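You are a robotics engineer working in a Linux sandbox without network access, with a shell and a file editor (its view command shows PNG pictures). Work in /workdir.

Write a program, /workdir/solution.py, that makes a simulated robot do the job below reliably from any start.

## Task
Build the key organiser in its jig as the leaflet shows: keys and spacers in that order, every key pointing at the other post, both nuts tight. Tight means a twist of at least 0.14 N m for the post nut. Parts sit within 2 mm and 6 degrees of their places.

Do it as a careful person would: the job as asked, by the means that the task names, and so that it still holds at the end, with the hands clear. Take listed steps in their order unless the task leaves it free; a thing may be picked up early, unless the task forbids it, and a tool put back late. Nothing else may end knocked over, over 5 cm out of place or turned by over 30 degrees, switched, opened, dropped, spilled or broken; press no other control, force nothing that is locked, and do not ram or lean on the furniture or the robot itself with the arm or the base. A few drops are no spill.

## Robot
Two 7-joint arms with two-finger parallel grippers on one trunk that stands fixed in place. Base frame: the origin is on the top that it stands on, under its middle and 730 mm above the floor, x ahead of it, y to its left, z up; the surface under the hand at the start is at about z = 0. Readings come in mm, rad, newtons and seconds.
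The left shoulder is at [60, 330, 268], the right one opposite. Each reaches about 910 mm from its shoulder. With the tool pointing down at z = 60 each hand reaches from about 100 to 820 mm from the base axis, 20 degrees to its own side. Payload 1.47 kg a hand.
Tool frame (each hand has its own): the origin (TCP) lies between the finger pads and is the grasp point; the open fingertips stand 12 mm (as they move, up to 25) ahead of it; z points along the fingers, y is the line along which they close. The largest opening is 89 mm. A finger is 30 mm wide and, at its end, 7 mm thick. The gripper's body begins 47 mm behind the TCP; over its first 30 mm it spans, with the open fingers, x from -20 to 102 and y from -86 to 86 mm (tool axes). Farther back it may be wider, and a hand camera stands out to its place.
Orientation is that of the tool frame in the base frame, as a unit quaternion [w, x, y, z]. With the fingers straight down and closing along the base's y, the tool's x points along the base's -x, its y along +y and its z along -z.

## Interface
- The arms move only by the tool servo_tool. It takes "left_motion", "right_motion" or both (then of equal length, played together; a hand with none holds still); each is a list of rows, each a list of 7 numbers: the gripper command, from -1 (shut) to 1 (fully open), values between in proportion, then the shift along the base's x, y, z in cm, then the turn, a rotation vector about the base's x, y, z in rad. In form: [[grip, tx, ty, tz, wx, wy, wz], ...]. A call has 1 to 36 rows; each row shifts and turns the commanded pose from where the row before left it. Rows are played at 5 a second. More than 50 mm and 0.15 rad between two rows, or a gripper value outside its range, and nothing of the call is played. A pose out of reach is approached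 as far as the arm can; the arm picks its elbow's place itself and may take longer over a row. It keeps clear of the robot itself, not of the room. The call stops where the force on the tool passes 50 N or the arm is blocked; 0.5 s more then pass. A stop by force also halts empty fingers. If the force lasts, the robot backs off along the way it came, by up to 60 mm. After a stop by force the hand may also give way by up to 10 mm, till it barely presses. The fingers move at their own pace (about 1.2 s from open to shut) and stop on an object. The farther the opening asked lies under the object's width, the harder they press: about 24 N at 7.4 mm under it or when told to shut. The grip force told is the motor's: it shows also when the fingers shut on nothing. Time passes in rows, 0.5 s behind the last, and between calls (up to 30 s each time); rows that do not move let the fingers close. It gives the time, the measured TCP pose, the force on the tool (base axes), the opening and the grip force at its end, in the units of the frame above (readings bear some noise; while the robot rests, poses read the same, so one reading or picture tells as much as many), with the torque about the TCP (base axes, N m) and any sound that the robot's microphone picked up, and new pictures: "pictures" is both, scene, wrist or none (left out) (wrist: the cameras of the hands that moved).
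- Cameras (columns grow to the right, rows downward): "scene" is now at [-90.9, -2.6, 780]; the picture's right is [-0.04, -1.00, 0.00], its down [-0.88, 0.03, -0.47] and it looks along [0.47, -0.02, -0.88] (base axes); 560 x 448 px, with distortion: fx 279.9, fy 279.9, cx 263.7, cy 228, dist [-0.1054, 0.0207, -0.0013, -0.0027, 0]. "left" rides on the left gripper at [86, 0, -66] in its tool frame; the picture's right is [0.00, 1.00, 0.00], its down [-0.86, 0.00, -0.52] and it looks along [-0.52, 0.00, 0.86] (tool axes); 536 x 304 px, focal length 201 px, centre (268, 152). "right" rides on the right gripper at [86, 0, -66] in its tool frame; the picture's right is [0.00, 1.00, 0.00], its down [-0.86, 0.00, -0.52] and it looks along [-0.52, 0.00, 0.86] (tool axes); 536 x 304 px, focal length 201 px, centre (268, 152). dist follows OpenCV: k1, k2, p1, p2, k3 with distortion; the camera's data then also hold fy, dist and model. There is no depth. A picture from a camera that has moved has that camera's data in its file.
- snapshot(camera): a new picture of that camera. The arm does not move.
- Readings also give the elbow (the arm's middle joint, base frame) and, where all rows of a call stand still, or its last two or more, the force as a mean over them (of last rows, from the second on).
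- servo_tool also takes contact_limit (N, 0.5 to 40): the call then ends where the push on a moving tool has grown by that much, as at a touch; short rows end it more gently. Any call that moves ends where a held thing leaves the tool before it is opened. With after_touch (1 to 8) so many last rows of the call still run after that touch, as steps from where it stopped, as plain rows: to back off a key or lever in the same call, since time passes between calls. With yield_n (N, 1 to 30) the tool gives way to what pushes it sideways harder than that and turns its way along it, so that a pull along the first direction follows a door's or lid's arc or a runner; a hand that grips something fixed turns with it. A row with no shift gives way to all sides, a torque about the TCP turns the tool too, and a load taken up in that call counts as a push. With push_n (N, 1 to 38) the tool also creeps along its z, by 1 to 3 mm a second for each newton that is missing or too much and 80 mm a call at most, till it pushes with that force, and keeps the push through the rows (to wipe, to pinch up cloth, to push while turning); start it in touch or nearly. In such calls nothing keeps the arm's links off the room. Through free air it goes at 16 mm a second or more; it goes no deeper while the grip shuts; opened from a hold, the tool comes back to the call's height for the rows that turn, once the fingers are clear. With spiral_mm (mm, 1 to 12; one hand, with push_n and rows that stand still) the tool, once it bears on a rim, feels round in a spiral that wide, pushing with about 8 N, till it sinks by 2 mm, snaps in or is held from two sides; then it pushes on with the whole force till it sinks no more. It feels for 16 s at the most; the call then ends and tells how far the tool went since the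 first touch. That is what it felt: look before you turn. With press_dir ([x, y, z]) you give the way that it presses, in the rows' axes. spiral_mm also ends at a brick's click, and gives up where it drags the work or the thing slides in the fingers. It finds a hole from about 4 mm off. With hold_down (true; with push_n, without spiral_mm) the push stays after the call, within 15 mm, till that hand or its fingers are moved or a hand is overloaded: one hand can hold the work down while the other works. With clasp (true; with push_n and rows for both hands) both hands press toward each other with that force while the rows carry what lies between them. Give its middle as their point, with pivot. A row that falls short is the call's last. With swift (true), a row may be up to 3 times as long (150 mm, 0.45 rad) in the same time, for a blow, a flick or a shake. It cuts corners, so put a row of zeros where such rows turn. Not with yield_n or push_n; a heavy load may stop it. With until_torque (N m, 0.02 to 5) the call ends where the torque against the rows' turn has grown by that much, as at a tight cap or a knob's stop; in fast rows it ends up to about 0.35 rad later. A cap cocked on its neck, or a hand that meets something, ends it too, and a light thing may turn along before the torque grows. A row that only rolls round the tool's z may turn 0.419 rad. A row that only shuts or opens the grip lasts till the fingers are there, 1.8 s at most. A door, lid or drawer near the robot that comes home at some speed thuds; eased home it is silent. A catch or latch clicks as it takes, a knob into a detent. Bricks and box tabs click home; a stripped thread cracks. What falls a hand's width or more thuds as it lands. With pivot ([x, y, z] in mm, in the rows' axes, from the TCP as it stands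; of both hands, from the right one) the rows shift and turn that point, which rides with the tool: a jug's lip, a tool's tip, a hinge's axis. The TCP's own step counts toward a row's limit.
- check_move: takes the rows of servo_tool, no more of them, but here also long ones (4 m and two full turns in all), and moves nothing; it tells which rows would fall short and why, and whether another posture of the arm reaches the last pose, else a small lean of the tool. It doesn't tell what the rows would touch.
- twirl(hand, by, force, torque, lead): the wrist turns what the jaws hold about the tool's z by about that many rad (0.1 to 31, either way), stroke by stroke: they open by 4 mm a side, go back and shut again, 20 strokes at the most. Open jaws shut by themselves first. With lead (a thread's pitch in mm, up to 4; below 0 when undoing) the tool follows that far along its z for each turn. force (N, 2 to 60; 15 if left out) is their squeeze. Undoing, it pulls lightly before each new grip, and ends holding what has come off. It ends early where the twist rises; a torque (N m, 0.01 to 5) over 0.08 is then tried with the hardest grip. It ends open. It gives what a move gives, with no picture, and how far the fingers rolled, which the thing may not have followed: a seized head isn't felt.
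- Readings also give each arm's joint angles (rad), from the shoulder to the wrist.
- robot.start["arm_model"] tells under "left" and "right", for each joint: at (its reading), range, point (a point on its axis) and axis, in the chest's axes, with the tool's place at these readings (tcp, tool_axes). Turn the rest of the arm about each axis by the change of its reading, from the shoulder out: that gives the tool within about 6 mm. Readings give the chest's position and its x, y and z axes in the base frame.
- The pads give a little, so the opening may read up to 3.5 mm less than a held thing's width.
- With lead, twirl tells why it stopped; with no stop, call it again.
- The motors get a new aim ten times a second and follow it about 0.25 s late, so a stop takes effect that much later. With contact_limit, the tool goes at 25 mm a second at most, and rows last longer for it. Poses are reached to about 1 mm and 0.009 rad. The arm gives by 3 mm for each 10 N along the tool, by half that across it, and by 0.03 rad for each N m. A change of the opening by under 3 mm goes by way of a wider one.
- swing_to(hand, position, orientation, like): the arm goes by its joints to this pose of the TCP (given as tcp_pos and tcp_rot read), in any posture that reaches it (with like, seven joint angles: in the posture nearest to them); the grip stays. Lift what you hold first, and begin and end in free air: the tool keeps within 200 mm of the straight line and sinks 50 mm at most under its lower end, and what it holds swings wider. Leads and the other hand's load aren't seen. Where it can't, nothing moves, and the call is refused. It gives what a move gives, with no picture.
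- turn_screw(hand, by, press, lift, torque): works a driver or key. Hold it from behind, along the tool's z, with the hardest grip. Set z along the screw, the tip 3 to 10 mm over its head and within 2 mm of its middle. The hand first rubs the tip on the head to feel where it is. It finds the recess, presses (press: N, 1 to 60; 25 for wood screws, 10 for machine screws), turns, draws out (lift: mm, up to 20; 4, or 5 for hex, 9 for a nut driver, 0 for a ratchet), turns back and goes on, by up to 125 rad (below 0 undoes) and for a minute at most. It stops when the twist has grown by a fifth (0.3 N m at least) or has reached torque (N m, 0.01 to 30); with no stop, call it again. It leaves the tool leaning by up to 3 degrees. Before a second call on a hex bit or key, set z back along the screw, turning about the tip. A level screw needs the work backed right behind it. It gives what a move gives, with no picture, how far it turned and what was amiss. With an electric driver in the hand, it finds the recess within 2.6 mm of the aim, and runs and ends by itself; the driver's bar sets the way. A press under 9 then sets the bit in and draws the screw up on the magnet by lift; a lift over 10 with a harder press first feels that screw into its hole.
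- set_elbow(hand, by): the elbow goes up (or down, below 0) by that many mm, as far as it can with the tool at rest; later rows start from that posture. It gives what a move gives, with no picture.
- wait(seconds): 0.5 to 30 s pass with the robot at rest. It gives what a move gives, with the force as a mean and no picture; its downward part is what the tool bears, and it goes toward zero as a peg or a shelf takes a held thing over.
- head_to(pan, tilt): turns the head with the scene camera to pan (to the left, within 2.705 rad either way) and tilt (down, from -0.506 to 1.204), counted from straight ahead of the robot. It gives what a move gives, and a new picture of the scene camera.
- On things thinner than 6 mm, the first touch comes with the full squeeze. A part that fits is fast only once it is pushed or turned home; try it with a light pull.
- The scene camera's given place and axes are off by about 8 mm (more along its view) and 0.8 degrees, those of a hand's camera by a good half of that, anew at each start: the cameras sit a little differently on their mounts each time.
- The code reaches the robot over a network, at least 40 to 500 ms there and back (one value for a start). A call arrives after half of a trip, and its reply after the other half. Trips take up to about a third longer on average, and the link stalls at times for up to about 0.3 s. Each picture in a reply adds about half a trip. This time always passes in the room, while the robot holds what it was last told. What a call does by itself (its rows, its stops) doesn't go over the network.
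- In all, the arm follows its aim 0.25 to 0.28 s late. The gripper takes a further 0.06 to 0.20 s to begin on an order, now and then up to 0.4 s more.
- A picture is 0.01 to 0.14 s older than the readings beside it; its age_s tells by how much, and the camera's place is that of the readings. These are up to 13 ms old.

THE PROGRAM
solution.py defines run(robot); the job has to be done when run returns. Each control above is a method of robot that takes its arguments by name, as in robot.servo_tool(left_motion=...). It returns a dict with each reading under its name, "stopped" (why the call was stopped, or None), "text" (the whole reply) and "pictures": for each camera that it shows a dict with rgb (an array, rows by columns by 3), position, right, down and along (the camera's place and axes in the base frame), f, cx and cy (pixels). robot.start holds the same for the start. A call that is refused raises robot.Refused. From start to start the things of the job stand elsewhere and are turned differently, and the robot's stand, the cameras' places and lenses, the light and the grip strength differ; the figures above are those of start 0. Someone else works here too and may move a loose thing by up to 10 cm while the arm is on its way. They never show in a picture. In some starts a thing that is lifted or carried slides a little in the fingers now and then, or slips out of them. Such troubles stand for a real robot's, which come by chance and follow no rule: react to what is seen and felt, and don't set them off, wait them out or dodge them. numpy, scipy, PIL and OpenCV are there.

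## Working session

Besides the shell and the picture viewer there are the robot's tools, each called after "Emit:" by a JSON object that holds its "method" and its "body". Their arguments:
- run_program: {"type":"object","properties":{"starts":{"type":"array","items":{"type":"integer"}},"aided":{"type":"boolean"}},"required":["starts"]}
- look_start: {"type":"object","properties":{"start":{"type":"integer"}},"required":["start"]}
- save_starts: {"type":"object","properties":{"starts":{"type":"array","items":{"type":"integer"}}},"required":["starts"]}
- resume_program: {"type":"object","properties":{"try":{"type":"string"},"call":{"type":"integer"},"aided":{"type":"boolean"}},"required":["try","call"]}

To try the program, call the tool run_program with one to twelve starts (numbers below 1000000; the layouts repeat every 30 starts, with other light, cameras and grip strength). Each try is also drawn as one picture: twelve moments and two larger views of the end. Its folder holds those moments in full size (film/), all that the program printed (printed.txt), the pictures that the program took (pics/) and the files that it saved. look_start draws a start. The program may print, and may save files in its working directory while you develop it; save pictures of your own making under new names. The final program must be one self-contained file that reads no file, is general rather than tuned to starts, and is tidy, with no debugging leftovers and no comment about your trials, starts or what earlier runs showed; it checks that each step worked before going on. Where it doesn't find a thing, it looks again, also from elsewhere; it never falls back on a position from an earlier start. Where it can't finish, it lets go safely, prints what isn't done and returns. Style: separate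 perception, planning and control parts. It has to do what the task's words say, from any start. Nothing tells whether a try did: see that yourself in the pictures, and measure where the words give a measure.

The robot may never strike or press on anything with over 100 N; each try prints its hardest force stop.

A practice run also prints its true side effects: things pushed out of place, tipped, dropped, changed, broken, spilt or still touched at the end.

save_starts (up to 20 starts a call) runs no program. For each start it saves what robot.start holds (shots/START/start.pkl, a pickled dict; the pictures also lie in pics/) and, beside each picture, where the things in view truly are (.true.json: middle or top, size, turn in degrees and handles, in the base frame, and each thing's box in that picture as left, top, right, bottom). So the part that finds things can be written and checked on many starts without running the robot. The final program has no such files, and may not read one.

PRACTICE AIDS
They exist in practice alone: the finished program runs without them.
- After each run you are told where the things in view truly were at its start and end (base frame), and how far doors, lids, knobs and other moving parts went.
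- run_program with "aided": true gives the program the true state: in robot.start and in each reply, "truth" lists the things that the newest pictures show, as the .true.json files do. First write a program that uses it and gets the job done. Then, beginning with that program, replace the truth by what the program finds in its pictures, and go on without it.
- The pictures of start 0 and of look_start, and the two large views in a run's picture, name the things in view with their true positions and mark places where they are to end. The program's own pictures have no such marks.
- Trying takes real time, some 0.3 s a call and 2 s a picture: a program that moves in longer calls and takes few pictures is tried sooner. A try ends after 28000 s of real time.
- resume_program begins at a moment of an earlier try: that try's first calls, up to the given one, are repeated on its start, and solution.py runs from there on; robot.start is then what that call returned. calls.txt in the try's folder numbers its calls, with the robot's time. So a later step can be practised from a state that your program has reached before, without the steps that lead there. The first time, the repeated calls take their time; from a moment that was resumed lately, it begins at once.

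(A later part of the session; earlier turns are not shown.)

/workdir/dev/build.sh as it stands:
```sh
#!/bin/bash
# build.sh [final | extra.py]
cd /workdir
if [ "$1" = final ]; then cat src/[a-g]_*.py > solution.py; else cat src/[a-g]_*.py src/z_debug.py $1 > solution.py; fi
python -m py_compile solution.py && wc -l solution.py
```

```bash
cd /workdir; cat src/a_geometry.py src/d_parts.py
```

```text
"""Build the key organiser in its jig: five keys, five spacers, the cover and two nuts.

Lengths are in mm and angles in degrees, in the robot's base frame unless a name says otherwise.
The file has five parts: geometry and the kit, perception, planning, control, and the job itself.
"""
from contextlib import suppress
from dataclasses import astuple, dataclass, replace
from functools import cached_property, partial
from itertools import islice, product

import cv2
import numpy as np
from scipy import ndimage
from scipy.optimize import least_squares
from scipy.spatial.transform import Rotation


# ======================================================================================
# Geometry and the kit
# ======================================================================================

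UP = np.array([0.0, 0.0, 1.0])
POINTING_DOWN = np.diag([-1.0, 1.0, -1.0])


class Failure(Exception):
    """Something went wrong that another try may mend."""


class Lost(Failure):
    """The part is neither in the fingers nor where it was put."""


class DeadEnd(Exception):
    """The job can't go on."""


def vec(*numbers):
    return np.array(numbers, float)


def length(vectors):
    return np.linalg.norm(vectors, axis=-1)


def unit(vectors):
    return vectors / np.maximum(length(vectors), 1e-9)[..., None]


def wrap(angle, period=360.0):
    return (angle + period / 2) % period - period / 2


def turn(axis, angle):
    return Rotation.from_euler(axis, angle, degrees=True).as_matrix()


def heading(vector):
    return float(np.degrees(np.arctan2(vector[1], vector[0])))


def toward(angle):
    return turn("z", angle)[:, 0]


def angle_between(a, b):
    return np.degrees(np.arccos(np.clip(np.sum(unit(a) * unit(b), axis=-1), -1, 1)))


def at_height(point, z):
    return vec(point[0], point[1], z)


def plane_points(xs, ys, z=0.0):
    x, y = np.meshgrid(xs, ys, indexing="ij")
    return np.stack([x, y, np.full_like(x, z, dtype=float)], axis=-1)


def tool_axes(yaw, pitch):
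    """Fingers down; a positive pitch leans the wrist toward the yaw's heading and lifts the camera."""
    return turn("z", yaw) @ turn("y", pitch) @ POINTING_DOWN


class Pose:
    """A frame: its origin, and its axes as columns."""

    def __init__(self, origin=(0, 0, 0), axes=np.eye(3)):
        self.origin = np.array(origin, float)
        self.axes = np.array(axes, float)

    @classmethod
    def level(cls, origin, yaw):
        return cls(origin, turn("z", yaw))

    def __matmul__(self, other):
        return Pose(self.place(other.origin), self.axes @ other.axes)

    def place(self, points):
        return np.asarray(points, float) @ self.axes.T + self.origin

    def local(self, points):
        return (np.asarray(points, float) - self.origin) @ self.axes

    def inverse(self):
        return Pose(-self.origin @ self.axes, self.axes.T)

    def shifted(self, shift):
        return Pose(self.origin + shift, self.axes)

    @property
    def yaw(self):
        return heading(self.axes[:, 0])


@dataclass
class Prism:
    """An outline in a part's own frame, with its outward normals, drawn out from one height to another."""
    points: np.ndarray
    normals: np.ndarray
    low: float
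    high: float
    hollow: bool = False
    radius: float = 0.0
    grooved: bool = False

    @classmethod
    def round(cls, x, radius, low, high, span=(0, 360), hollow=False):
        count = max(10, int(np.radians(span[1] - span[0]) * radius / 1.6))
        angles = np.radians(span[0] + (span[1] - span[0]) * (np.arange(count) + 0.5) / count)
        normals = np.stack([np.cos(angles), np.sin(angles), 0 * angles], axis=1)
        return cls(vec(x, 0, 0) + radius * normals, normals, low, high, hollow, radius)

    @classmethod
    def straight(cls, x0, x1, y, low, high):
        xs = np.linspace(x0, x1, int((x1 - x0) / 1.6) + 1)
        points = np.stack([xs, np.full_like(xs, y), 0 * xs], axis=1)
        return cls(points, np.tile(vec(0, np.sign(y), 0), (len(xs), 1)), low, high)


@dataclass(eq=False)
class Kind:
    """A sort of part. Its frame lies in the middle of what is gripped, with x along its length.

    Grips are places along it with its width there, and rest is half the length of the block it is laid out on.
    """
    name: str
    width: float
    height: float
    shape: list
    extent: tuple
    grips: list = None
    rest: float = 0.0
    hole: float = 0.0
    period: float = 0.0


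@dataclass(eq=False)
class Part:
    """A part as it was seen."""
    kind: Kind
    colour: str
    pose: Pose
    score: float = 0.0
    doubtful: bool = False

    @property
    def name(self):
        return f"{self.colour} key" if self.kind is KEY else self.kind.name

    @property
    def spine(self):
        """Points along its middle line."""
        low, high = self.kind.extent
        half = self.kind.width / 2
        return self.pose.place([(x, 0, 0) for x in np.arange(min(low + half, 0), max(high - half, 0) + 8, 8)])

    def reach(self, way):
        """How far it extends from its middle in a level direction."""
        return ((self.spine - self.pose.origin) @ way).max() + self.kind.width / 2

    def distance(self, point):
        """From its middle to a point, seen from above."""
        return length((self.pose.origin - point)[:2])


MAT_HALF = vec(150, 350)
MAT_HEIGHT = 15.0
GRID_PITCH = 25.0
POST_GAP = 64.0
POST_LENGTH = 30.8
BACK_HEIGHT = 23.4
REST_HEIGHT = 10.0
LAYER = 4.0
BLADE_WIDTH = 9.0
THREAD_LEAD = 0.7

STRAP = ([Prism.straight(-34, 34, side, -1.7, 1.7) for side in (-16, 16)]
         + [Prism.round(34, 16, -1.7, 1.7, (-85, 85)), Prism.round(-34, 16, -1.7, 1.7, (95, 265))])
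KEY_HEAD = [Prism.round(0, 12.5, -1.6, 1.6, (28, 332)), Prism.round(-3, 2.6, -2, 2, hollow=True)]
KEY_SPINE = [Prism.straight(15, 37, BLADE_WIDTH / 2, -1, 1)]
NUT_RIM = [Prism.round(0, 9.65, -3.7, 3.7)]
NUT_RIM_OFFSET = 1.0

KEY = Kind("key", 25.0, LAYER, KEY_HEAD + KEY_SPINE, (-12.5, 42.0), rest=11.0, hole=-3.0, period=360.0,
           grips=[(x, 25.0) for x in (0, 6, -6, 11, -11)] + [(x, BLADE_WIDTH) for x in (30, 36, 42)])
SPACER = Kind("spacer", 23.0, LAYER, [Prism.round(0, 11.8, -1.6, 1.6), Prism.round(0, 2.6, -2, 2, hollow=True)],
              (-11.5, 11.5), rest=7.0, grips=[(x, 23.0) for x in (0, 6, -6, 11, -11)])
COVER = Kind("cover", 32.0, LAYER, STRAP + [Prism.round(x, 2.6, -2, 2, hollow=True) for x in (-32, 32)],
             (-50.0, 50.0), rest=40.0, period=180.0, grips=[(x, 32.0) for x in (0, 20, -20, 34, -34, 44, -44)])
NUT = Kind("nut", 19.5, 10.0, [Prism.round(0, 9.6, -4.6, 2.7)], (-9.75, 9.75))

# The jig's frame lies midway between the tops of the posts, with x away from the ring.
BACK_SHAPE = [Prism(rim.points, rim.normals, -POST_LENGTH, -POST_LENGTH) for rim in STRAP]
POSTS_SHAPE = [Prism.round(x, 1.9, -7.5, -1.1) for x in (-POST_GAP / 2, POST_GAP / 2)]
JIG_EXTENT = ((-91, 61), (-25, 25))
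RING_PLACE = -70.0

# The leaflet's steps, from the bottom up: the key, and whether it goes on the post by the ring.
LEAFLET = (("red", False), ("blue", True), ("yellow", False), ("green", True), ("white", False))


# ======================================================================================
# Perception: the jig and the parts
# ======================================================================================

HUES = {"red": 0, "leather": 23, "yellow": 48, "green": 144, "mat": 161, "blue": 224}
CELL = 1.5
RING = np.array([toward(angle) for angle in range(0, 360, 20)])


def name_colours(view, colours, dark=1.1):
    """The names of colours in a view; a grey one is black if its value is below dark."""
    hue, saturation, value = view.hsv(colours)
    nearest = np.abs(wrap(np.subtract.outer(hue, list(HUES.values())))).argmin(axis=-1)
    return np.where(saturation < 0.16, np.where(value < dark, "black", "white"), np.array(list(HUES))[nearest])


def colour_name(view, pose, dark=1.1):
    """The colour of the disc at this pose, if it is in sight."""
    colour = view.colour_at(pose.place(7 * RING))
    return None if colour is None else str(name_colours(view, colour, dark))


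def blade_heading(view, middle):
    """The way that a brass blade points from a key's head, and how surely."""
    headings = np.arange(0, 360, 3)
    blade = plane_points(np.arange(15, 38, 2.0), (-1.5, 0, 1.5)).reshape(-1, 3)
    beside = plane_points(np.arange(20, 38, 2.0), (-8, 8)).reshape(-1, 3)
    shares = [view.shows("brass", np.array([Pose.level(middle, yaw).place(points) for yaw in headings])).mean(axis=1)
              for points in (blade, beside)]
    scores = ndimage.gaussian_filter1d(shares[0] - 0.7 * shares[1], 1.5, mode="wrap")
    return float(headings[scores.argmax()]), scores.max()


def local_peaks(scores, least, radius):
    return zip(*np.nonzero((scores == ndimage.maximum_filter(scores, 2 * radius + 1)) & (scores > least)))


def table_points(view, room):
    """A grid of places for parts under a camera that looks down, and which of them it has in sight."""
    eye = view.pose.origin
    reach = 1.15 * (eye[2] - MAT_HEIGHT)
    points = plane_points(*(np.arange(middle - reach, middle + reach, CELL) for middle in eye[:2]))
    points[..., 2] = room.floor(points) + 9
    near = length((points - eye)[..., :2]) < reach
    return points, near & view.sees(view.project(points)) & room.in_sight(points, eye)


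def patches(points, mask, least_area):
    """The points of each connected piece of a mask that has at least this area."""
    labels, count = ndimage.label(mask)
    pieces = (points[labels == label] for label in range(1, count + 1))
    return [piece for piece in pieces if len(piece) * CELL ** 2 >= least_area]


def find_parts(view, room):
    """The loose parts in a view from above, roughly placed."""
    points, open_view = table_points(view, room)

    def roundness(radius):
        scores, middle = np.zeros(open_view.shape), view.on_plane(view.middle, MAT_HEIGHT)
        total, seen = edge_scores(view, [Prism.round(0, radius, 0, 0)], Pose(middle), points[open_view] - middle)
        scores[open_view] = total / np.maximum(seen, 0.8)
        return scores

    parts = find_covers(view, room, points, open_view)
    discs, small_discs = roundness(12.2), ndimage.maximum_filter(roundness(9.85), 5)
    for place in local_peaks(discs, 0.25, 6):
        pose = Pose(points[place])
        yaw, sureness = blade_heading(view, pose.origin)
        colour = colour_name(view, pose, dark=0.85 if sureness > 0.45 else 1.1)
        if colour in dict(LEAFLET) and sureness > 0.45:
            parts.append(Part(KEY, colour, Pose.level(pose.origin, yaw), discs[place]))
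        elif colour == "black" and discs[place] > small_discs[place] and is_plain(view, pose):
            parts.append(Part(SPACER, colour, pose, discs[place]))

    grey = ndimage.uniform_filter(view.shows("grey", points), 7) > 0.6
    too_big = ndimage.maximum_filter(discs, 13) > ndimage.maximum_filter(small_discs, 9) + 0.2
    nuts = (small_discs + np.minimum(gleam(view, points), 0.6)) * (open_view & grey & ~too_big)
    for place in local_peaks(ndimage.gaussian_filter(nuts, 1.5), 0.22, 8):
        if all(length((part.spine - points[place])[:, :2]).min() > 17 for part in parts):
            parts.append(Part(NUT, "steel", Pose(points[place]), nuts[place]))
    return [part for part in parts if not room.is_fixture(part.pose.origin, view.pose.origin)]


def find_strays(view, room, kind, colour):
    """Patches of a part's colour. They give it away where it leans so that its outline doesn't show."""
    points, open_view = table_points(view, room)
    eye = view.pose.origin
    if kind is COVER:
        mask, least_area = view.shows("leather", points) > 0.5, 450
    else:
        mask, least_area = name_colours(view, remap(view.smooth, view.project(points))) == colour, 70
    mask &= open_view & room.on_mat(points, -15) & ~room.behind_stack(points, eye)
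    poses = [Pose(patch.mean(axis=0)) for patch in patches(points, ndimage.binary_opening(mask), least_area)]
    return [Part(kind, colour, pose, 0.2 * unit(eye - pose.origin)[2] ** 4) for pose in poses]


def is_plain(view, pose):
    """Whether the disc is evenly dark, as a spacer is and a nut that mirrors its surroundings is not."""
    lightness = np.log(remap(view.smooth, view.project(pose.place(np.r_[6 * RING, 8.5 * RING]))).mean(axis=1) + 1)
    return np.percentile(lightness, 90) - np.percentile(lightness, 10) < 0.45


def gleam(view, points):
    """How much each point stands out as a bright spot; lines and edges don't."""
    pixels = view.project(points)
    seen = view.sees(pixels)
    lightness = np.log(remap(view.rgb.min(axis=2), pixels) + 10)
    lightness = lightness[tuple(ndimage.distance_transform_edt(~seen, return_distances=False, return_indices=True))]
    width = 3.5 / CELL
    rows, columns = np.gradient(ndimage.gaussian_filter(lightness, width))
    (a, b), c = np.gradient(rows), np.gradient(columns, axis=1)
    weaker_bend = -(a + c) / 2 - np.hypot((a - c) / 2, b)
    return 4 * width ** 2 * np.maximum(weaker_bend, 0) * ndimage.binary_erosion(seen, iterations=3)


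def find_covers(view, room, points, open_view):
    leather = (view.shows("leather", points) > 0.5) & open_view & ~room.on_jig(points, 6)
    leather = ndimage.binary_opening(ndimage.binary_closing(leather, iterations=2), iterations=3)
    covers = []
    for patch in patches(points, leather, 1125):
        poses = [Pose.level(patch.mean(axis=0), long_way(patch) + change) for change in (-4, 0, 4)]
        pose, score = search_outline([view], COVER.shape, poses, shifts_within(15, 1.5))
        if score > 0.2:
            covers.append(Part(COVER, "leather", pose, score))
    return covers


def long_way(patch):
    """The heading along which a patch of points is longest."""
    return heading(np.linalg.eigh(np.cov(patch[:, :2].T))[1][:, 1])


def find_jig(views, mat):
    """The jig's frame, from views of the empty back. Its x points away from the ring."""
    top = mat.origin[2] + BACK_HEIGHT + POST_LENGTH
    points = mat.place(plane_points(np.arange(-60, 60, CELL), np.arange(-140, 140, CELL), BACK_HEIGHT))
    off_mat = np.median([np.where(view.sees(view.project(points)), 1 - remap(view.green, view.project(points)), 0)
                         for view in views], axis=0) > 0.5
    block = max(patches(points, off_mat, 1000), key=len, default=None)
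    if block is None:
        return None
    poses = [Pose.level(at_height(block.mean(axis=0), top), long_way(block) + change) for change in (-4, -2, 0, 2, 4)]
    jig, _ = search_outline(views, BACK_SHAPE + POSTS_SHAPE, poses, shifts_within(36, 1.5))
    jig, score = refine_outline(views, BACK_SHAPE + POSTS_SHAPE, jig, (3, 3, 0, 0, 0, 3))
    jig, _ = refine_outline(views, POSTS_SHAPE, jig, (1, 1, 0, 0, 0, 1))
    ring_side = jig.local(block.mean(axis=0))[0]
    return Pose.level(jig.origin, jig.yaw + 180 * (ring_side > 0)) if score > 0.2 else None


def along_sight(view, point, heights):
    """Shifts of a point that change its height but not where the view shows it."""
    ray = point - view.pose.origin
    return np.outer(heights, ray / ray[2])


def measure_flat(views, part):
    """The exact pose of a key, a spacer or the cover, from a view from above and others."""
    kind, above = part.kind, views[0]
    turns = (-4, -2, 0, 2, 4) if kind.period else (0,)
    poses = [Pose.level(part.pose.origin, part.pose.yaw + change) for change in turns]
    if kind is KEY:
        poses += [pose @ Pose(axes=turn("x", 180)) for pose in poses]
    pose, _ = search_outline([above], kind.shape, poses, shifts_within(4, 0.5))
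    pose, _ = search_outline(views, kind.shape, [pose], along_sight(above, pose.origin, np.arange(-26, 27, 0.5)))
    pose, _ = refine_outline(views, kind.shape, pose, (3, 3, 3, 0, 0, 4 * bool(kind.period)))
    score = min(search_outline([view], kind.shape, [pose], np.zeros((1, 3)))[1] for view in views)
    return Part(kind, part.colour, pose, score)


def measure_nut(views, part, room):
    """The exact pose of a nut, with its z from the hole toward the cap. It is fitted by its knurled rim."""
    knurled = [replace(NUT_RIM[0], grooved=True)]
    fits = []
    for floor in np.unique(room.floor(part.pose.origin + shifts_within(12, 1.0)).round(1)):
        standing = [Pose(at_height(part.pose.origin, floor + NUT.height / 2 + way * NUT_RIM_OFFSET)) for way in (-1, 1)]
        lying = [Pose(at_height(part.pose.origin, floor + NUT.width / 2), turn("z", yaw) @ turn("y", 90))
                 for yaw in range(0, 180, 10)]
        for poses, spread in ((standing, (3, 3, 0, 0, 0, 0)), (lying, (3, 3, 0, 0, 0, 5))):
            rim, _ = search_outline(views, knurled, poses, shifts_within(12, 1.0))
            rim, _ = refine_outline(views, NUT_RIM, rim, spread)
            fits.append((rim, search_outline(views, knurled, [rim], np.zeros((1, 3)))[1], floor))
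    rim, score, floor = max(fits, key=lambda fit: fit[1])
    flipped = rim @ Pose(axes=turn("x", 180))
    above, below = (hole_darkness(views, trial, room) for trial in (rim, flipped))
    turned_over = (0.2 if above is None else above) > (0.2 if below is None else below)
    pose = (flipped if turned_over else rim) @ Pose(NUT_RIM_OFFSET * UP)
    if abs(pose.axes[2, 2]) > 0.7:
        pose = Pose(at_height(pose.origin, floor + NUT.height / 2), pose.axes)
    return Part(NUT, part.colour, pose, score, above is None and below is None)


def hole_darkness(views, pose, room):
    """How much darker the middle of the rim's upper face is than all around it; None where no view shows it."""
    values = []
    height = NUT_RIM[0].high
    face = shifts_within(1.0, 0.5, (height,))[:, None]
    for view in views:
        sight = unit(view.pose.origin - pose.origin)
        ray = pose.place(height * UP) + np.outer(np.arange(1, 40), sight) - 3 * UP
        middle, around = (view.project(pose.place(face + radius * RING)) for radius in (0.8, 5.0))
        if (angle_between(sight, pose.axes[:, 2]) < 68 and view.sees(around).all()
                and np.all(ray[:, 2] > room.floor(ray))):
            middle, around = (np.log(remap(view.rgb.mean(axis=2), pixels) + 8) for pixels in (middle, around))
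            values.append((np.percentile(around, 20, axis=1) - middle.mean(axis=1)).max())
    return np.mean(sorted(values)[-2:]) if values else None


def measure_held(view, kind, expected):
    """The pose of a held part in the tool's frame, taking its depth between the fingers as expected."""
    tool, shape = view.tool, kind.shape
    turns = np.arange(-6, 7, 2) if kind.period else (0,)
    poses = [tool @ Pose(expected.origin, turn("z", change) @ expected.axes) for change in turns]
    pose, _ = search_outline([view], shape, poses, np.outer(np.arange(-8, 8.1, 0.4), tool.axes[:, 0]))
    pose, score = refine_outline([view], shape, pose, (3, 0.3, 0, 0, 0, 4 * bool(kind.period)), tool.axes)
    return tool.inverse() @ pose, score


def measure_on_post(view, kind, seat):
    """How high a part sits over its seat, and how well its outline shows there."""
    shape = KEY_HEAD if kind is KEY else kind.shape
    pose, score = search_outline([view], shape, [seat], shifts_within(0.5, 0.5, np.arange(-1.5, 9, 0.5)))
    return pose.origin[2] - seat.origin[2], score


def measure_key_turn(view, seat):
    """How far the topmost key is turned about its post from its seat, seen across its straight back."""
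    changes = np.arange(-40, 40.1, 0.5)
    inside, outside = (plane_points(np.arange(17, 37, 1.5), ys, 1.0).reshape(-1, 3) for ys in ((2.5, 3.5), (5.5, 6.5)))
    scores = []
    for change in changes:
        pivot = seat.place((KEY.hole, 0, 0))
        pose = Pose(pivot, turn("z", change) @ seat.axes) @ Pose((-KEY.hole, 0, 0))
        brass = [view.shows("brass", pose.place(points)).mean() for points in (inside, outside)]
        scores.append(edge_scores(view, KEY_SPINE, pose, np.zeros((1, 3)))[0][0] + 0.5 * (brass[0] - brass[1]))
    scores = ndimage.gaussian_filter1d(scores, 1.5)
    return changes[scores.argmax()], scores.max()
```

```bash
cd /workdir; dev/build.sh; cp solution.py /tmp/sol_023.py
```

```text
1933 solution.py
```

Emit:
{"method": "run_program", "body": {"starts": [150,151,152,153,154,155,156,157,158,159,160,161]}}

```text
start 150: the program ran to its end; ended at 1312 s after 756 calls; force stops 0; side effects: none; picture: runs/023_start150/film.png
truly, at the start (base frame, mm): house key middle [410.0, 328.0, 25.0], turned -90.0 degrees; key spacer middle [410.0, -144.0, 25.0], turned -90.0 degrees; house key middle [290.0, 228.0, 25.0], turned -90.0 degrees; key spacer middle [410.0, -199.0, 25.0], turned -90.0 degrees; house key middle [410.0, 228.0, 25.0], turned -90.0 degrees; key spacer middle [410.0, -254.0, 25.0], turned -90.0 degrees; house key middle [290.0, 328.0, 25.0], turned -90.0 degrees; key spacer middle [350.0, -171.0, 25.0], turned -90.0 degrees; house key middle [350.0, 278.0, 25.0], turned -90.0 degrees; key spacer middle [350.0, -226.0, 25.0], turned -90.0 degrees; organiser cover middle [255.0, 46.0, 25.0], turned -90.0 degrees; post nut middle [301.0, -87.0, 20.0], turned -14.0 degrees; post nut middle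 [172.0, -214.0, 5.0], turned -161.0 degrees; organiser back middle [345.0, 29.0, 52.0], turned -90.0 degrees; key organiser leaflet middle [630.0, 54.0, 133.0], turned -91.0 degrees; key organiser work board middle [350.0, 46.0, 19.0], turned -90.0 degrees
truly, at the end (base frame, mm): organiser cover middle [346.0, 47.0, 61.0], turned -90.0 degrees; post nut middle [345.0, 15.0, 68.0], turned -54.0 degrees; post nut middle [345.0, 79.0, 68.0], turned 176.0 degrees
[582] nut on the post by the ring (layer 7): the right arm refused a move (the controller broke the call off; the robot may have moved)
[640] the right hand did not arrive (out of reach)

start 151: the program ran to its end; ended at 1117 s after 652 calls; force stops 0; side effects: none; picture: runs/023_start151/film.png
truly, at the start (base frame, mm): house key middle [360.0, 278.0, 25.0], turned -90.0 degrees; key spacer middle [360.0, -194.0, 25.0], turned -90.0 degrees; house key middle [240.0, 178.0, 25.0], turned -90.0 degrees; key spacer middle [360.0, -249.0, 25.0], turned -90.0 degrees; house key middle [360.0, 178.0, 25.0], turned -90.0 degrees; key spacer middle [360.0, -304.0, 25.0], turned -90.0 degrees; house key middle [240.0, 278.0, 25.0], turned -90.0 degrees; key spacer middle [300.0, -221.0, 25.0], turned -90.0 degrees; house key middle [300.0, 228.0, 25.0], turned -90.0 degrees; key spacer middle [300.0, -276.0, 25.0], turned -90.0 degrees; organiser cover middle [205.0, -4.0, 25.0], turned -90.0 degrees; post nut middle [134.0, -178.0, 5.0], turned -109.0 degrees; post nut middle [262.0, -238.0, 20.0], turned 75.0 degrees; key organiser leaflet middle [567.0, 87.0, 133.0], turned -89.0 degrees; organiser back middle [295.0, -21.0, 52.0], turned -90.0 degrees; key organiser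 work board middle [300.0, -4.0, 19.0], turned -90.0 degrees
truly, at the end (base frame, mm): organiser cover middle [295.0, -4.0, 61.0], turned -90.0 degrees; post nut middle [295.0, 28.0, 68.0], turned 19.0 degrees; post nut middle [295.0, -36.0, 68.0], turned 28.0 degrees; label feeder middle [196.0, 811.0, 38.0], turned -90.0 degrees

start 152: the program ran to its end; ended at 1211 s after 660 calls; force stops 1, the hardest at 50 N; side effects: none; picture: runs/023_start152/film.png
truly, at the start (base frame, mm): house key middle [410.0, 328.0, 25.0], turned -90.0 degrees; key spacer middle [410.0, -144.0, 25.0], turned -90.0 degrees; house key middle [290.0, 228.0, 25.0], turned -90.0 degrees; key spacer middle [410.0, -199.0, 25.0], turned -90.0 degrees; house key middle [410.0, 228.0, 25.0], turned -90.0 degrees; key spacer middle [410.0, -254.0, 25.0], turned -90.0 degrees; house key middle [290.0, 328.0, 25.0], turned -90.0 degrees; key spacer middle [350.0, -171.0, 25.0], turned -90.0 degrees; house key middle [350.0, 278.0, 25.0], turned -90.0 degrees; key spacer middle [350.0, -226.0, 25.0], turned -90.0 degrees; organiser cover middle [255.0, 46.0, 25.0], turned -90.0 degrees; post nut middle [160.0, -153.0, 5.0], turned -165.0 degrees; post nut middle [194.0, -224.0, 10.0], turned 90.0 degrees; organiser back middle [345.0, 29.0, 52.0], turned -90.0 degrees; key organiser work board middle [350.0, 46.0, 19.0], turned -90.0 degrees; key organiser leaflet middle [625.0, 8.0, 133.0], turned -89.0 degrees
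truly, at the end (base frame, mm): organiser cover middle [346.0, 47.0, 61.0], turned -91.0 degrees; post nut middle [345.0, 78.0, 68.0], turned 93.0 degrees; post nut middle [345.0, 15.0, 68.0], turned 9.0 degrees
[572] nut on the post by the ring (layer 7): the fingers met something on their way down
[889] nut on the far post (layer 7): the fingers met something on their way down

start 153: the program ran to its end; ended at 1292 s after 716 calls; force stops 0; side effects: none; picture: runs/023_start153/film.png
truly, at the start (base frame, mm): house key middle [360.0, 228.0, 25.0], turned -90.0 degrees; key spacer middle [360.0, -244.0, 25.0], turned -90.0 degrees; house key middle [240.0, 128.0, 25.0], turned -90.0 degrees; key spacer middle [360.0, -299.0, 25.0], turned -90.0 degrees; house key middle [360.0, 128.0, 25.0], turned -90.0 degrees; key spacer middle [360.0, -354.0, 25.0], turned -90.0 degrees; house key middle [240.0, 228.0, 25.0], turned -90.0 degrees; key spacer middle [300.0, -271.0, 25.0], turned -90.0 degrees; house key middle [300.0, 178.0, 25.0], turned -90.0 degrees; key spacer middle [300.0, -326.0, 25.0], turned -90.0 degrees; organiser cover middle [205.0, -54.0, 25.0], turned -90.0 degrees; post nut middle [167.0, -258.0, 20.0], turned 41.0 degrees; post nut middle [186.0, -296.0, 20.0], turned -82.0 degrees; organiser back middle [295.0, -71.0, 52.0], turned -90.0 degrees; key organiser leaflet middle [573.0, -28.0, 133.0], turned -93.0 degrees; key organiser work board middle [300.0, -54.0, 19.0], turned -90.0 degrees
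truly, at the end (base frame, mm): organiser cover middle [295.0, -54.0, 61.0], turned -92.0 degrees; post nut middle [295.0, -22.0, 68.0], turned 100.0 degrees; post nut middle [295.0, -86.0, 68.0], turned 21.0 degrees; label feeder middle [196.0, 761.0, 38.0], turned -90.0 degrees; organiser back middle [295.0, -71.0, 51.0], turned -90.0 degrees

start 154: the program ran to its end; ended at 1025 s after 556 calls; force stops 0; side effects: none; picture: runs/023_start154/film.png
truly, at the start (base frame, mm): house key middle [410.0, 328.0, 25.0], turned -90.0 degrees; key spacer middle [410.0, -144.0, 25.0], turned -90.0 degrees; house key middle [290.0, 228.0, 25.0], turned -90.0 degrees; key spacer middle [410.0, -199.0, 25.0], turned -90.0 degrees; house key middle [410.0, 228.0, 25.0], turned -90.0 degrees; key spacer middle [410.0, -254.0, 25.0], turned -90.0 degrees; house key middle [290.0, 328.0, 25.0], turned -90.0 degrees; key spacer middle [350.0, -171.0, 25.0], turned -90.0 degrees; house key middle [350.0, 278.0, 25.0], turned -90.0 degrees; key spacer middle [350.0, -226.0, 25.0], turned -90.0 degrees; organiser cover middle [255.0, 46.0, 25.0], turned -90.0 degrees; post nut middle [261.0, -98.0, 20.0], turned -76.0 degrees; post nut middle [182.0, -195.0, 5.0], turned 153.0 degrees; organiser back middle [345.0, 29.0, 52.0], turned -90.0 degrees; key organiser leaflet middle [630.0, 64.0, 133.0], turned -92.0 degrees; key organiser work board middle [350.0, 46.0, 19.0], turned -90.0 degrees
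truly, at the end (base frame, mm): organiser cover middle [346.0, 47.0, 61.0], turned -90.0 degrees; post nut middle [345.0, 79.0, 68.0], turned -121.0 degrees; post nut middle [345.0, 15.0, 68.0], turned 16.0 degrees

start 155: the program ran to its end; ended at 1164 s after 651 calls; force stops 0; side effects: none; picture: runs/023_start155/film.png
truly, at the start (base frame, mm): house key middle [360.0, 278.0, 25.0], turned -90.0 degrees; key spacer middle [360.0, -194.0, 25.0], turned -90.0 degrees; house key middle [240.0, 178.0, 25.0], turned -90.0 degrees; key spacer middle [360.0, -249.0, 25.0], turned -90.0 degrees; house key middle [360.0, 178.0, 25.0], turned -90.0 degrees; key spacer middle [360.0, -304.0, 25.0], turned -90.0 degrees; house key middle [240.0, 278.0, 25.0], turned -90.0 degrees; key spacer middle [300.0, -221.0, 25.0], turned -90.0 degrees; house key middle [300.0, 228.0, 25.0], turned -90.0 degrees; key spacer middle [300.0, -276.0, 25.0], turned -90.0 degrees; organiser cover middle [205.0, -4.0, 25.0], turned -90.0 degrees; post nut middle [139.0, -193.0, 5.0], turned 29.0 degrees; post nut middle [191.0, -280.0, 20.0], turned -115.0 degrees; key organiser leaflet middle [578.0, 34.0, 133.0], turned -91.0 degrees; organiser back middle [295.0, -21.0, 52.0], turned -90.0 degrees; key organiser work board middle [300.0, -4.0, 19.0], turned -90.0 degrees
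truly, at the end (base frame, mm): organiser cover middle [296.0, -3.0, 61.0], turned -90.0 degrees; post nut middle [295.0, 28.0, 68.0], turned 159.0 degrees; post nut middle [295.0, -36.0, 68.0], turned -91.0 degrees; label feeder middle [196.0, 811.0, 38.0], turned -90.0 degrees

start 156: the program ran to its end; ended at 1154 s after 602 calls; force stops 0; side effects: none; picture: runs/023_start156/film.png
truly, at the start (base frame, mm): house key middle [410.0, 178.0, 25.0], turned -90.0 degrees; key spacer middle [410.0, -294.0, 25.0], turned -90.0 degrees; house key middle [290.0, 78.0, 25.0], turned -90.0 degrees; key spacer middle [410.0, -349.0, 25.0], turned -90.0 degrees; house key middle [410.0, 78.0, 25.0], turned -90.0 degrees; key spacer middle [410.0, -404.0, 25.0], turned -90.0 degrees; house key middle [290.0, 178.0, 25.0], turned -90.0 degrees; key spacer middle [350.0, -321.0, 25.0], turned -90.0 degrees; house key middle [350.0, 128.0, 25.0], turned -90.0 degrees; key spacer middle [350.0, -376.0, 25.0], turned -90.0 degrees; organiser cover middle [255.0, -104.0, 25.0], turned -90.0 degrees; post nut middle [190.0, -302.0, 5.0], turned -41.0 degrees; key organiser leaflet middle [628.0, -83.0, 133.0], turned -90.0 degrees; organiser back middle [345.0, -121.0, 52.0], turned -90.0 degrees; key organiser work board middle [350.0, -104.0, 19.0], turned -90.0 degrees
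truly, at the end (base frame, mm): organiser cover middle [345.0, -104.0, 61.0], turned -90.0 degrees; post nut middle [345.0, -72.0, 68.0], turned 92.0 degrees; post nut middle [345.0, -136.0, 68.0], turned 7.0 degrees; label feeder middle [246.0, 711.0, 38.0], turned -90.0 degrees; organiser back middle [345.0, -121.0, 51.0], turned -89.0 degrees; key fob box middle [30.0, 674.0, 11.0], turned 1.0 degrees; key organiser work board middle [350.0, -104.0, 19.0], turned -90.0 degrees

start 157: the program ran to its end; ended at 1214 s after 595 calls; force stops 0; side effects: none; picture: runs/023_start157/film.png
truly, at the start (base frame, mm): house key middle [410.0, 328.0, 25.0], turned -90.0 degrees; key spacer middle [410.0, -144.0, 25.0], turned -90.0 degrees; house key middle [290.0, 228.0, 25.0], turned -90.0 degrees; key spacer middle [410.0, -199.0, 25.0], turned -90.0 degrees; house key middle [410.0, 228.0, 25.0], turned -90.0 degrees; key spacer middle [410.0, -254.0, 25.0], turned -90.0 degrees; house key middle [290.0, 328.0, 25.0], turned -90.0 degrees; key spacer middle [350.0, -171.0, 25.0], turned -90.0 degrees; house key middle [350.0, 278.0, 25.0], turned -90.0 degrees; key spacer middle [350.0, -226.0, 25.0], turned -90.0 degrees; organiser cover middle [255.0, 46.0, 25.0], turned -90.0 degrees; post nut middle [187.0, -96.0, 5.0], turned -175.0 degrees; post nut middle [189.0, -200.0, 5.0], turned 178.0 degrees; organiser back middle [345.0, 29.0, 52.0], turned -90.0 degrees; key organiser work board middle [350.0, 46.0, 19.0], turned -90.0 degrees; key organiser leaflet middle [629.0, 33.0, 133.0], turned -89.0 degrees
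truly, at the end (base frame, mm): organiser cover middle [346.0, 47.0, 61.0], turned -89.0 degrees; post nut middle [345.0, 14.0, 68.0], turned 121.0 degrees; post nut middle [345.0, 78.0, 68.0], turned 113.0 degrees

start 158: the program ran to its end; ended at 1151 s after 565 calls; force stops 0; side effects: none; picture: runs/023_start158/film.png
truly, at the start (base frame, mm): house key middle [410.0, 178.0, 25.0], turned -90.0 degrees; key spacer middle [410.0, -294.0, 25.0], turned -90.0 degrees; house key middle [290.0, 78.0, 25.0], turned -90.0 degrees; key spacer middle [410.0, -349.0, 25.0], turned -90.0 degrees; house key middle [410.0, 78.0, 25.0], turned -90.0 degrees; key spacer middle [410.0, -404.0, 25.0], turned -90.0 degrees; house key middle [290.0, 178.0, 25.0], turned -90.0 degrees; key spacer middle [350.0, -321.0, 25.0], turned -90.0 degrees; house key middle [350.0, 128.0, 25.0], turned -90.0 degrees; key spacer middle [350.0, -376.0, 25.0], turned -90.0 degrees; organiser cover middle [255.0, -104.0, 25.0], turned -90.0 degrees; post nut middle [299.0, -321.0, 20.0], turned -56.0 degrees; post nut middle [297.0, -373.0, 20.0], turned 30.0 degrees; organiser back middle [345.0, -121.0, 52.0], turned -90.0 degrees; key organiser work board middle [350.0, -104.0, 19.0], turned -90.0 degrees; key organiser leaflet middle [625.0, -104.0, 133.0], turned -90.0 degrees
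truly, at the end (base frame, mm): organiser cover middle [346.0, -104.0, 61.0], turned -90.0 degrees; post nut middle [345.0, -136.0, 68.0], turned -93.0 degrees; post nut middle [345.0, -72.0, 68.0], turned 7.0 degrees; label feeder middle [246.0, 711.0, 38.0], turned -90.0 degrees; organiser back middle [345.0, -121.0, 51.0], turned -90.0 degrees; key fob box middle [30.0, 674.0, 11.0], turned 1.0 degrees; key organiser work board middle [350.0, -104.0, 19.0], turned -90.0 degrees

start 159: the program ran to its end; ended at 1226 s after 648 calls; force stops 0; side effects: none; picture: runs/023_start159/film.png
truly, at the start (base frame, mm): house key middle [360.0, 328.0, 25.0], turned -90.0 degrees; key spacer middle [360.0, -144.0, 25.0], turned -90.0 degrees; house key middle [240.0, 228.0, 25.0], turned -90.0 degrees; key spacer middle [360.0, -199.0, 25.0], turned -90.0 degrees; house key middle [360.0, 228.0, 25.0], turned -90.0 degrees; key spacer middle [360.0, -254.0, 25.0], turned -90.0 degrees; house key middle [240.0, 328.0, 25.0], turned -90.0 degrees; key spacer middle [300.0, -171.0, 25.0], turned -90.0 degrees; house key middle [300.0, 278.0, 25.0], turned -90.0 degrees; key spacer middle [300.0, -226.0, 25.0], turned -90.0 degrees; organiser cover middle [205.0, 46.0, 25.0], turned -90.0 degrees; post nut middle [213.0, -44.0, 20.0], turned 178.0 degrees; post nut middle [263.0, -218.0, 20.0], turned -109.0 degrees; organiser back middle [295.0, 29.0, 52.0], turned -90.0 degrees; key organiser work board middle [300.0, 46.0, 19.0], turned -90.0 degrees; key organiser leaflet middle [589.0, 69.0, 133.0], turned -90.0 degrees
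truly, at the end (base frame, mm): organiser cover middle [296.0, 46.0, 61.0], turned -90.0 degrees; post nut middle [295.0, 78.0, 68.0], turned 150.0 degrees; post nut middle [295.0, 14.0, 68.0], turned -157.0 degrees

start 160: the program ran to its end; ended at 1262 s after 622 calls; force stops 0; side effects: none; picture: runs/023_start160/film.png
truly, at the start (base frame, mm): house key middle [360.0, 278.0, 25.0], turned -90.0 degrees; key spacer middle [360.0, -194.0, 25.0], turned -90.0 degrees; house key middle [240.0, 178.0, 25.0], turned -90.0 degrees; key spacer middle [360.0, -249.0, 25.0], turned -90.0 degrees; house key middle [360.0, 178.0, 25.0], turned -90.0 degrees; key spacer middle [360.0, -304.0, 25.0], turned -90.0 degrees; house key middle [240.0, 278.0, 25.0], turned -90.0 degrees; key spacer middle [300.0, -221.0, 25.0], turned -90.0 degrees; house key middle [300.0, 228.0, 25.0], turned -90.0 degrees; key spacer middle [300.0, -276.0, 25.0], turned -90.0 degrees; organiser cover middle [205.0, -4.0, 25.0], turned -90.0 degrees; post nut middle [133.0, -221.0, 5.0], turned 122.0 degrees; post nut middle [263.0, -275.0, 20.0], turned 168.0 degrees; organiser back middle [295.0, -21.0, 52.0], turned -90.0 degrees; key organiser work board middle [300.0, -4.0, 19.0], turned -90.0 degrees; key organiser leaflet middle [583.0, -87.0, 133.0], turned -91.0 degrees
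truly, at the end (base frame, mm): organiser cover middle [295.0, -4.0, 61.0], turned -91.0 degrees; post nut middle [295.0, 28.0, 68.0], turned 55.0 degrees; post nut middle [295.0, -36.0, 68.0], turned 134.0 degrees; label feeder middle [196.0, 811.0, 38.0], turned -90.0 degrees

start 161: the program ran to its end; ended at 1062 s after 599 calls; force stops 0; side effects: none; picture: runs/023_start161/film.png
truly, at the start (base frame, mm): house key middle [410.0, 178.0, 25.0], turned -90.0 degrees; key spacer middle [410.0, -294.0, 25.0], turned -90.0 degrees; house key middle [290.0, 78.0, 25.0], turned -90.0 degrees; key spacer middle [410.0, -349.0, 25.0], turned -90.0 degrees; house key middle [410.0, 78.0, 25.0], turned -90.0 degrees; key spacer middle [410.0, -404.0, 25.0], turned -90.0 degrees; house key middle [290.0, 178.0, 25.0], turned -90.0 degrees; key spacer middle [350.0, -321.0, 25.0], turned -90.0 degrees; house key middle [350.0, 128.0, 25.0], turned -90.0 degrees; key spacer middle [350.0, -376.0, 25.0], turned -90.0 degrees; organiser cover middle [255.0, -104.0, 25.0], turned -90.0 degrees; post nut middle [301.0, -268.0, 20.0], turned 151.0 degrees; key organiser leaflet middle [620.0, -117.0, 133.0], turned -88.0 degrees; organiser back middle [345.0, -121.0, 52.0], turned -90.0 degrees; key organiser work board middle [350.0, -104.0, 19.0], turned -90.0 degrees
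truly, at the end (base frame, mm): organiser cover middle [345.0, -104.0, 61.0], turned -90.0 degrees; post nut middle [345.0, -72.0, 68.0], turned 122.0 degrees; post nut middle [345.0, -136.0, 68.0], turned -126.0 degrees; label feeder middle [246.0, 711.0, 38.0], turned -90.0 degrees; organiser back middle [345.0, -121.0, 51.0], turned -89.0 degrees; key organiser work board middle [350.0, -104.0, 19.0], turned -90.0 degrees
```

```bash
cd /workdir; for s in 150 152; do echo == $s; cut -c1-220 runs/023_start$s/log.txt | grep -v "find_parts\|\] open\|find_strays\|apply\|follow_board" | awk '/cover on both/{f=1} f' | head -70; done
```

```text
== 150
[ 541.9] PRINT done: put the cover on both posts (layer 6)
[ 554.5] measure_nut #68+4 [300.76 -86.49  20.  ] [0. 0. 1.] score 0.54 False -0.23 None [] (0s)
[ 563.0] shut_on True 18.9 [300.4 -86.5  42.3] -90 0 [1.1 0.2 0.4] 27.7 (1s)
[ 566.5] measure_held #72 nut expected [-0.05  0.   22.3 ] 89.84 seen [ 0.54 -0.12 22.3 ] 89.84 score 0.31 w 18.9 tool [344.4  13.9 112.9] [] (0s)
[ 571.0] touch_down 0.0 [ 0.1 -0.1  0.4] (4s)
[ 582.9] find_post True [-0.    0.37 -1.3 ] [-0.6  0.6 -1.1] (10s)
[ 582.9] PRINT nut on the post by the ring (layer 7): the right arm refused a move (the controller broke the call off; the robot may have moved)
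[ 640.6] PRINT the right hand did not arrive (out of reach)
[ 703.6] measure_nut #85+3 [ 159.22 -132.65    5.  ] [ 0. -0. -1.] score 0.63 False None 1.57 [] (0s)
[ 738.5] shut_on True 20.1 [ 168.3 -137.7   28.1] -210 -12 [-1.1 -0.3  0.7] 28.1 (1s)
[ 750.3] set_down 68 [-5.32  0.   24.76] [225.4 -39.4 114.1] -223 (10s)
[ 760.3] measure_nut #88+4 [240.29 -49.83  24.75] [ 0.7  -0.71 -0.  ] score 0.38 False None 0.2 [] (0s)
[ 773.0] shut_on True 20.2 [249.6 -59.2  43.7] -225 -12 [0.2 0.1 0.8] 27.9 (1s)
[ 785.8] set_down 64 [-8.87 -0.   21.33] [249.5 -66.4 113.5] -53 (11s)
[ 793.0] measure_nut #92+3 [239.89 -54.77  20.  ] [0. 0. 1.] score 0.54 False -0.26 None [] (0s)
[ 807.1] shut_on True 20.1 [239.9 -54.6  41.8] -120 0 [ 0.9 -0.6  0.7] 27.3 (1s)
[ 810.9] measure_held #95 nut expected [-0.11  0.   21.8 ] 60.16 seen [ 0.08 -0.2  21.8 ] 60.16 score 0.27 w 19.1 tool [344.5  14.3 112.3] [] (0s)
[ 815.7] touch_down 7.6 [-1.5  0.8  1.4] (4s)
[ 863.6] find_post True [-0.5   0.76 -1.8 ] [0.4 0.7 1.6] (46s)
[ 881.9]   STOP right the grip shut on nothing [344.9  13.7 101.8] [-1.1  0.5  0.3]
[ 881.9] _twirl 31 0.19 15 [-1.1  0.5  0.3] [0.01, 0.02, -0.02] [344.9  13.7 101.8] 30 1.05 1 0.0 (18s)
[ 884.3] measure_on_post #96 nut height 4.5 score 0.54 white [] (0s)
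[ 954.8] _twirl 31 0.19 15 [-0.3 -0.4 -0.5] [0.0, -0.02, 0.0] [344.7  14.7  93.7] -160 16.93 6 30.2 (60s)
[ 990.0]   STOP right the twist at the wrist rose to the torque asked for [343.5  14.5  93.2] [-0.2 -0.5  0.2]
[ 990.0] _twirl 29.07 0.19 15 [-0.2 -0.5  0.2] [0.02, -0.01, -0.01] [343.5  14.5  93.2] -50 4.97 4 29.8 (35s)
[ 992.5] measure_on_post #97 nut height 0.5 score 0.55 white [] (0s)
[ 992.5] PRINT done: put the nut on the post by the ring (layer 7)
[1002.4] measure_nut #99+3 [379.67  57.25  24.75] [-1.   -0.02 -0.  ] score 0.36 False None 0.31 [] (0s)
[1014.5] shut_on True 20.1 [388.6  57.7  44.5] 1 0 [0.3 0.  0.6] 27.9 (1s)
[1023.2] set_down 0 [ 9.05 -0.   19.7 ] [249.4 -56.5 114.1] -23 (7s)
[1032.4] measure_nut #102+4 [240.12 -52.91  24.75] [-0.92  0.39  0.  ] score 0.37 False None 0.5 [] (0s)
[1045.9] shut_on True 20.4 [227.8 -47.4  43.4] -23 -12 [-0.2  0.8 -0.2] 27.9 (1s)
[1055.7] set_down 64 [-9.34 -0.   21.04] [248.3 -64.3 114. ] -53 (8s)
[1065.2] measure_nut #106+4 [239.62 -52.53  20.  ] [0. 0. 1.] score 0.55 False -0.28 None [] (0s)
[1078.5] shut_on True 19.8 [239.2 -52.3  42.4] -90 0 [ 0.1 -0.6  0.7] 28.5 (1s)
[1082.3] measure_held #110 nut expected [-0.23  0.   22.4 ] 89.92 seen [ 0.09 -0.26 22.4 ] 89.92 score 0.4 w 19.8 tool [345.3  78.1 114. ] [] (0s)
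[1087.5] touch_down -0.4 [-1.   0.4  0.1] (4s)
[1097.2] find_post True [ 0.49  0.12 -1.3 ] [-1.2 -0.2  0.5] (6s)
[1156.5] _twirl 31 0.19 15 [ 1.2 -0.4  0.7] [-0.01, -0.01, 0.01] [345.3  78.8  93.8] -141 16.58 6 30.9 (59s)
[1216.0] _twirl 29.42 0.19 15 [ 0.2  0.2 -0.2] [0.01, 0.02, -0.01] [344.4  78.5  92. ] -141 15.71 6 30.9 (60s)
[1250.9]   STOP right the twist at the wrist rose to the torque asked for [345.8  78.6  91.7] [-0.1 -0.2 -0.1]
[1250.9] _twirl 13.71 0.19 15 [-0.1 -0.2 -0.1] [-0.01, 0.0, 0.0] [345.8  78.6  91.7] -78 5.43 4 30.0 (35s)
[1253.4] measure_on_post #111 nut height 0.5 score 0.53 black [] (0s)
[1253.4] PRINT done: put the nut on the far post (layer 7)
[1276.2]   STOP right the twist at the wrist rose to the torque asked for [345.2  15.2  90.1] [-0.1 -0.4  0.4]
[1276.2] _twirl 3 0.25 60 [-0.1 -0.4  0.4] [-0.01, -0.01, 0.0] [345.2  15.2  90.1] -128 0.37 2 30.7 (15s)
[1278.3] PRINT done: tighten the nut on the post by the ring (layer 7)
[1298.3]   STOP right the twist at the wrist rose to the torque asked for [344.2  79.   90.2] [-0.2 -0.1  0.2]
[1298.3] _twirl 3 0.25 60 [-0.2 -0.1  0.2] [0.01, 0.05, -0.01] [344.2  79.   90.2] -115 0.19 2 30.2 (14s)
[1300.5] PRINT done: tighten the nut on the far post (layer 7)
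[1311.6] END real 2711.55
== 152
[ 549.0] PRINT done: put the cover on both posts (layer 6)
[ 565.3] measure_nut #70+4 [174.34 -66.86   5.  ] [0. 0. 1.] score 0.35 False -0.29 None [] (0s)
[ 572.6] PRINT nut on the post by the ring (layer 7): the fingers met something on their way down
[ 616.3] measure_nut #82+3 [ 196.47 -223.76    9.75] [1.   0.02 0.  ] score 0.35 True None None [] (0s)
[ 622.0] turn_elbow_out [ 1.46 -1.36 -0.65  2.9  -0.63  1.55 -0.91] (6s)
[ 634.2] shut_on True 20.0 [ 188.4 -223.5   32.6] 1 15 [ 0.2 -0.3  0. ] 22.1 (1s)
[ 642.6] set_down 15 [-13.72  -0.    19.97] [232.6 -51.1 114.5] -23 (7s)
[ 651.3] measure_nut #85+4 [238.34 -53.18  24.75] [-0.92  0.38  0.  ] score 0.39 False None 0.79 [] (0s)
[ 663.0] shut_on True 19.8 [226.3 -48.5  43.8] -23 -12 [-0.3 -0.3 -0.2] 21.8 (1s)
[ 673.1] set_down 64 [-8.66  0.   21.33] [248.2 -64.9 114.2] -53 (8s)
[ 682.5] measure_nut #89+4 [239.88 -53.31  20.  ] [0. 0. 1.] score 0.55 False -0.31 None [] (0s)
[ 694.1] shut_on True 19.9 [240.  -53.7  41.8] -90 0 [-0.7  1.2 -0.6] 21.5 (1s)
[ 697.7] measure_held #93 nut expected [ 0.48 -0.   21.8 ] 89.84 seen [ 0.53 -0.02 21.8 ] 89.84 score 0.33 w 19.9 tool [345.9  13.6 112.1] [] (0s)
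[ 702.0] touch_down -0.2 [0.2 0.  1.3] (4s)
[ 713.7] find_post True [ 0.03 -0.07 -2.  ] [ 0.4 -1.6  0.3] (8s)
[ 774.8] _twirl 31 0.19 15 [0.  0.6 0.7] [0.03, 0.0, -0.01] [344.6  14.6  91.8] -270 18.85 7 31.3 (61s)
[ 834.3] _twirl 27.15 0.19 15 [0.  0.9 0.5] [0.02, 0.01, 0.01] [344.5  14.5  89.1] -270 15.71 6 30.4 (60s)
[ 869.1]   STOP right the twist at the wrist rose to the torque asked for [345.2  15.3  89. ] [0.4 0.2 0.4]
[ 869.1] _twirl 11.44 0.19 15 [0.4 0.2 0.4] [-0.02, -0.03, 0.01] [345.2  15.3  89. ] -97 4.08 4 30.5 (35s)
[ 871.6] measure_on_post #94 nut height 0.5 score 0.43 black [] (0s)
[ 871.6] PRINT done: put the nut on the post by the ring (layer 7)
[ 883.2] measure_nut #95+4 [174.24 -66.89   5.  ] [0. 0. 1.] score 0.34 False -0.27 None [] (0s)
[ 889.5]   STOP right stopped in row 5 (right hand): the force on the tool passed its limit at 50 N (the readings are from after the stop); the commanded pose is now the me [174.7 -66.1  32.1] [-1.2 -2.8  6.6]
[ 889.5] PRINT nut on the far post (layer 7): the fingers met something on their way down
[ 935.9] measure_nut #106+4 [174.43 -67.42   5.  ] [0. 0. 1.] score 0.34 False -0.29 None [] (0s)
[ 942.9] shut_on True 19.8 [174.8 -67.3  27.2] 0 0 [0.9 0.  0.1] 22.0 (1s)
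[ 948.7] measure_held #110 nut expected [ 0.41 -0.   22.2 ] -179.89 seen [ 0.59 -0.02 22.2 ] -179.89 score 0.43 w 19.8 tool [345.8  77.3 113.4] [] (0s)
[ 954.6] touch_down -0.8 [0.  0.  0.6] (5s)
[ 964.0] find_post True [-0.38 -0.12 -1.3 ] [ 0.2  0.4 -0.3] (6s)
[1024.9] _twirl 31 0.19 15 [ 0.   0.1 -0.1] [0.02, 0.01, 0.02] [345.1  78.4  92.6] -251 18.5 7 30.4 (61s)
[1093.9] _twirl 27.5 0.19 15 [ 0.1  0.5 -0.3] [0.0, -0.02, -0.03] [345.1  78.5  90.1] -251 18.85 7 29.5 (69s)
[1118.0]   STOP right the twist at the wrist rose to the torque asked for [344.8  78.5  90.3] [0.5 0.1 0.1]
[1118.0] _twirl 8.65 0.19 15 [0.5 0.1 0.1] [0.03, -0.02, -0.02] [344.8  78.5  90.3] -80 1.01 2 29.5 (24s)
[1120.5] measure_on_post #111 nut height 0.5 score 0.52 black [] (0s)
[1120.5] PRINT done: put the nut on the far post (layer 7)
[1134.8] _twirl 3 0.25 60 [-0.2  0.1 -0.7] [0.02, -0.01, 0.01] [344.7  15.4  89.2] -262 3.0 2 30.2 (9s)
[1156.1]   STOP right the twist at the wrist rose to the torque asked for [345.   14.7  88.6] [-0.3 -0.4  1.1]
[1156.1] _twirl 3 0.15 60 [-0.3 -0.4  1.1] [0.01, -0.01, -0.03] [345.   14.7  88.6] -147 0.04 2 30.8 (21s)
[1157.6] PRINT done: tighten the nut on the post by the ring (layer 7)
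[1186.9] _twirl 3 0.25 60 [ 0.8 -0.1 -0.3] [0.01, 0.02, -0.03] [344.8  77.8  89.6] -142 3.0 3 30.2 (20s)
[1200.4]   STOP right the twist at the wrist rose to the torque asked for [344.9  78.   89.3] [-0.6  0.4 -0.7]
[1200.4] _twirl 3 0.15 60 [-0.6  0.4 -0.7] [-0.01, -0.02, 0.03] [344.9  78.   89.3] -162 0.3 2 30.5 (14s)
[1202.5] PRINT done: tighten the nut on the far post (layer 7)
[1210.8] END real 2544.9
```

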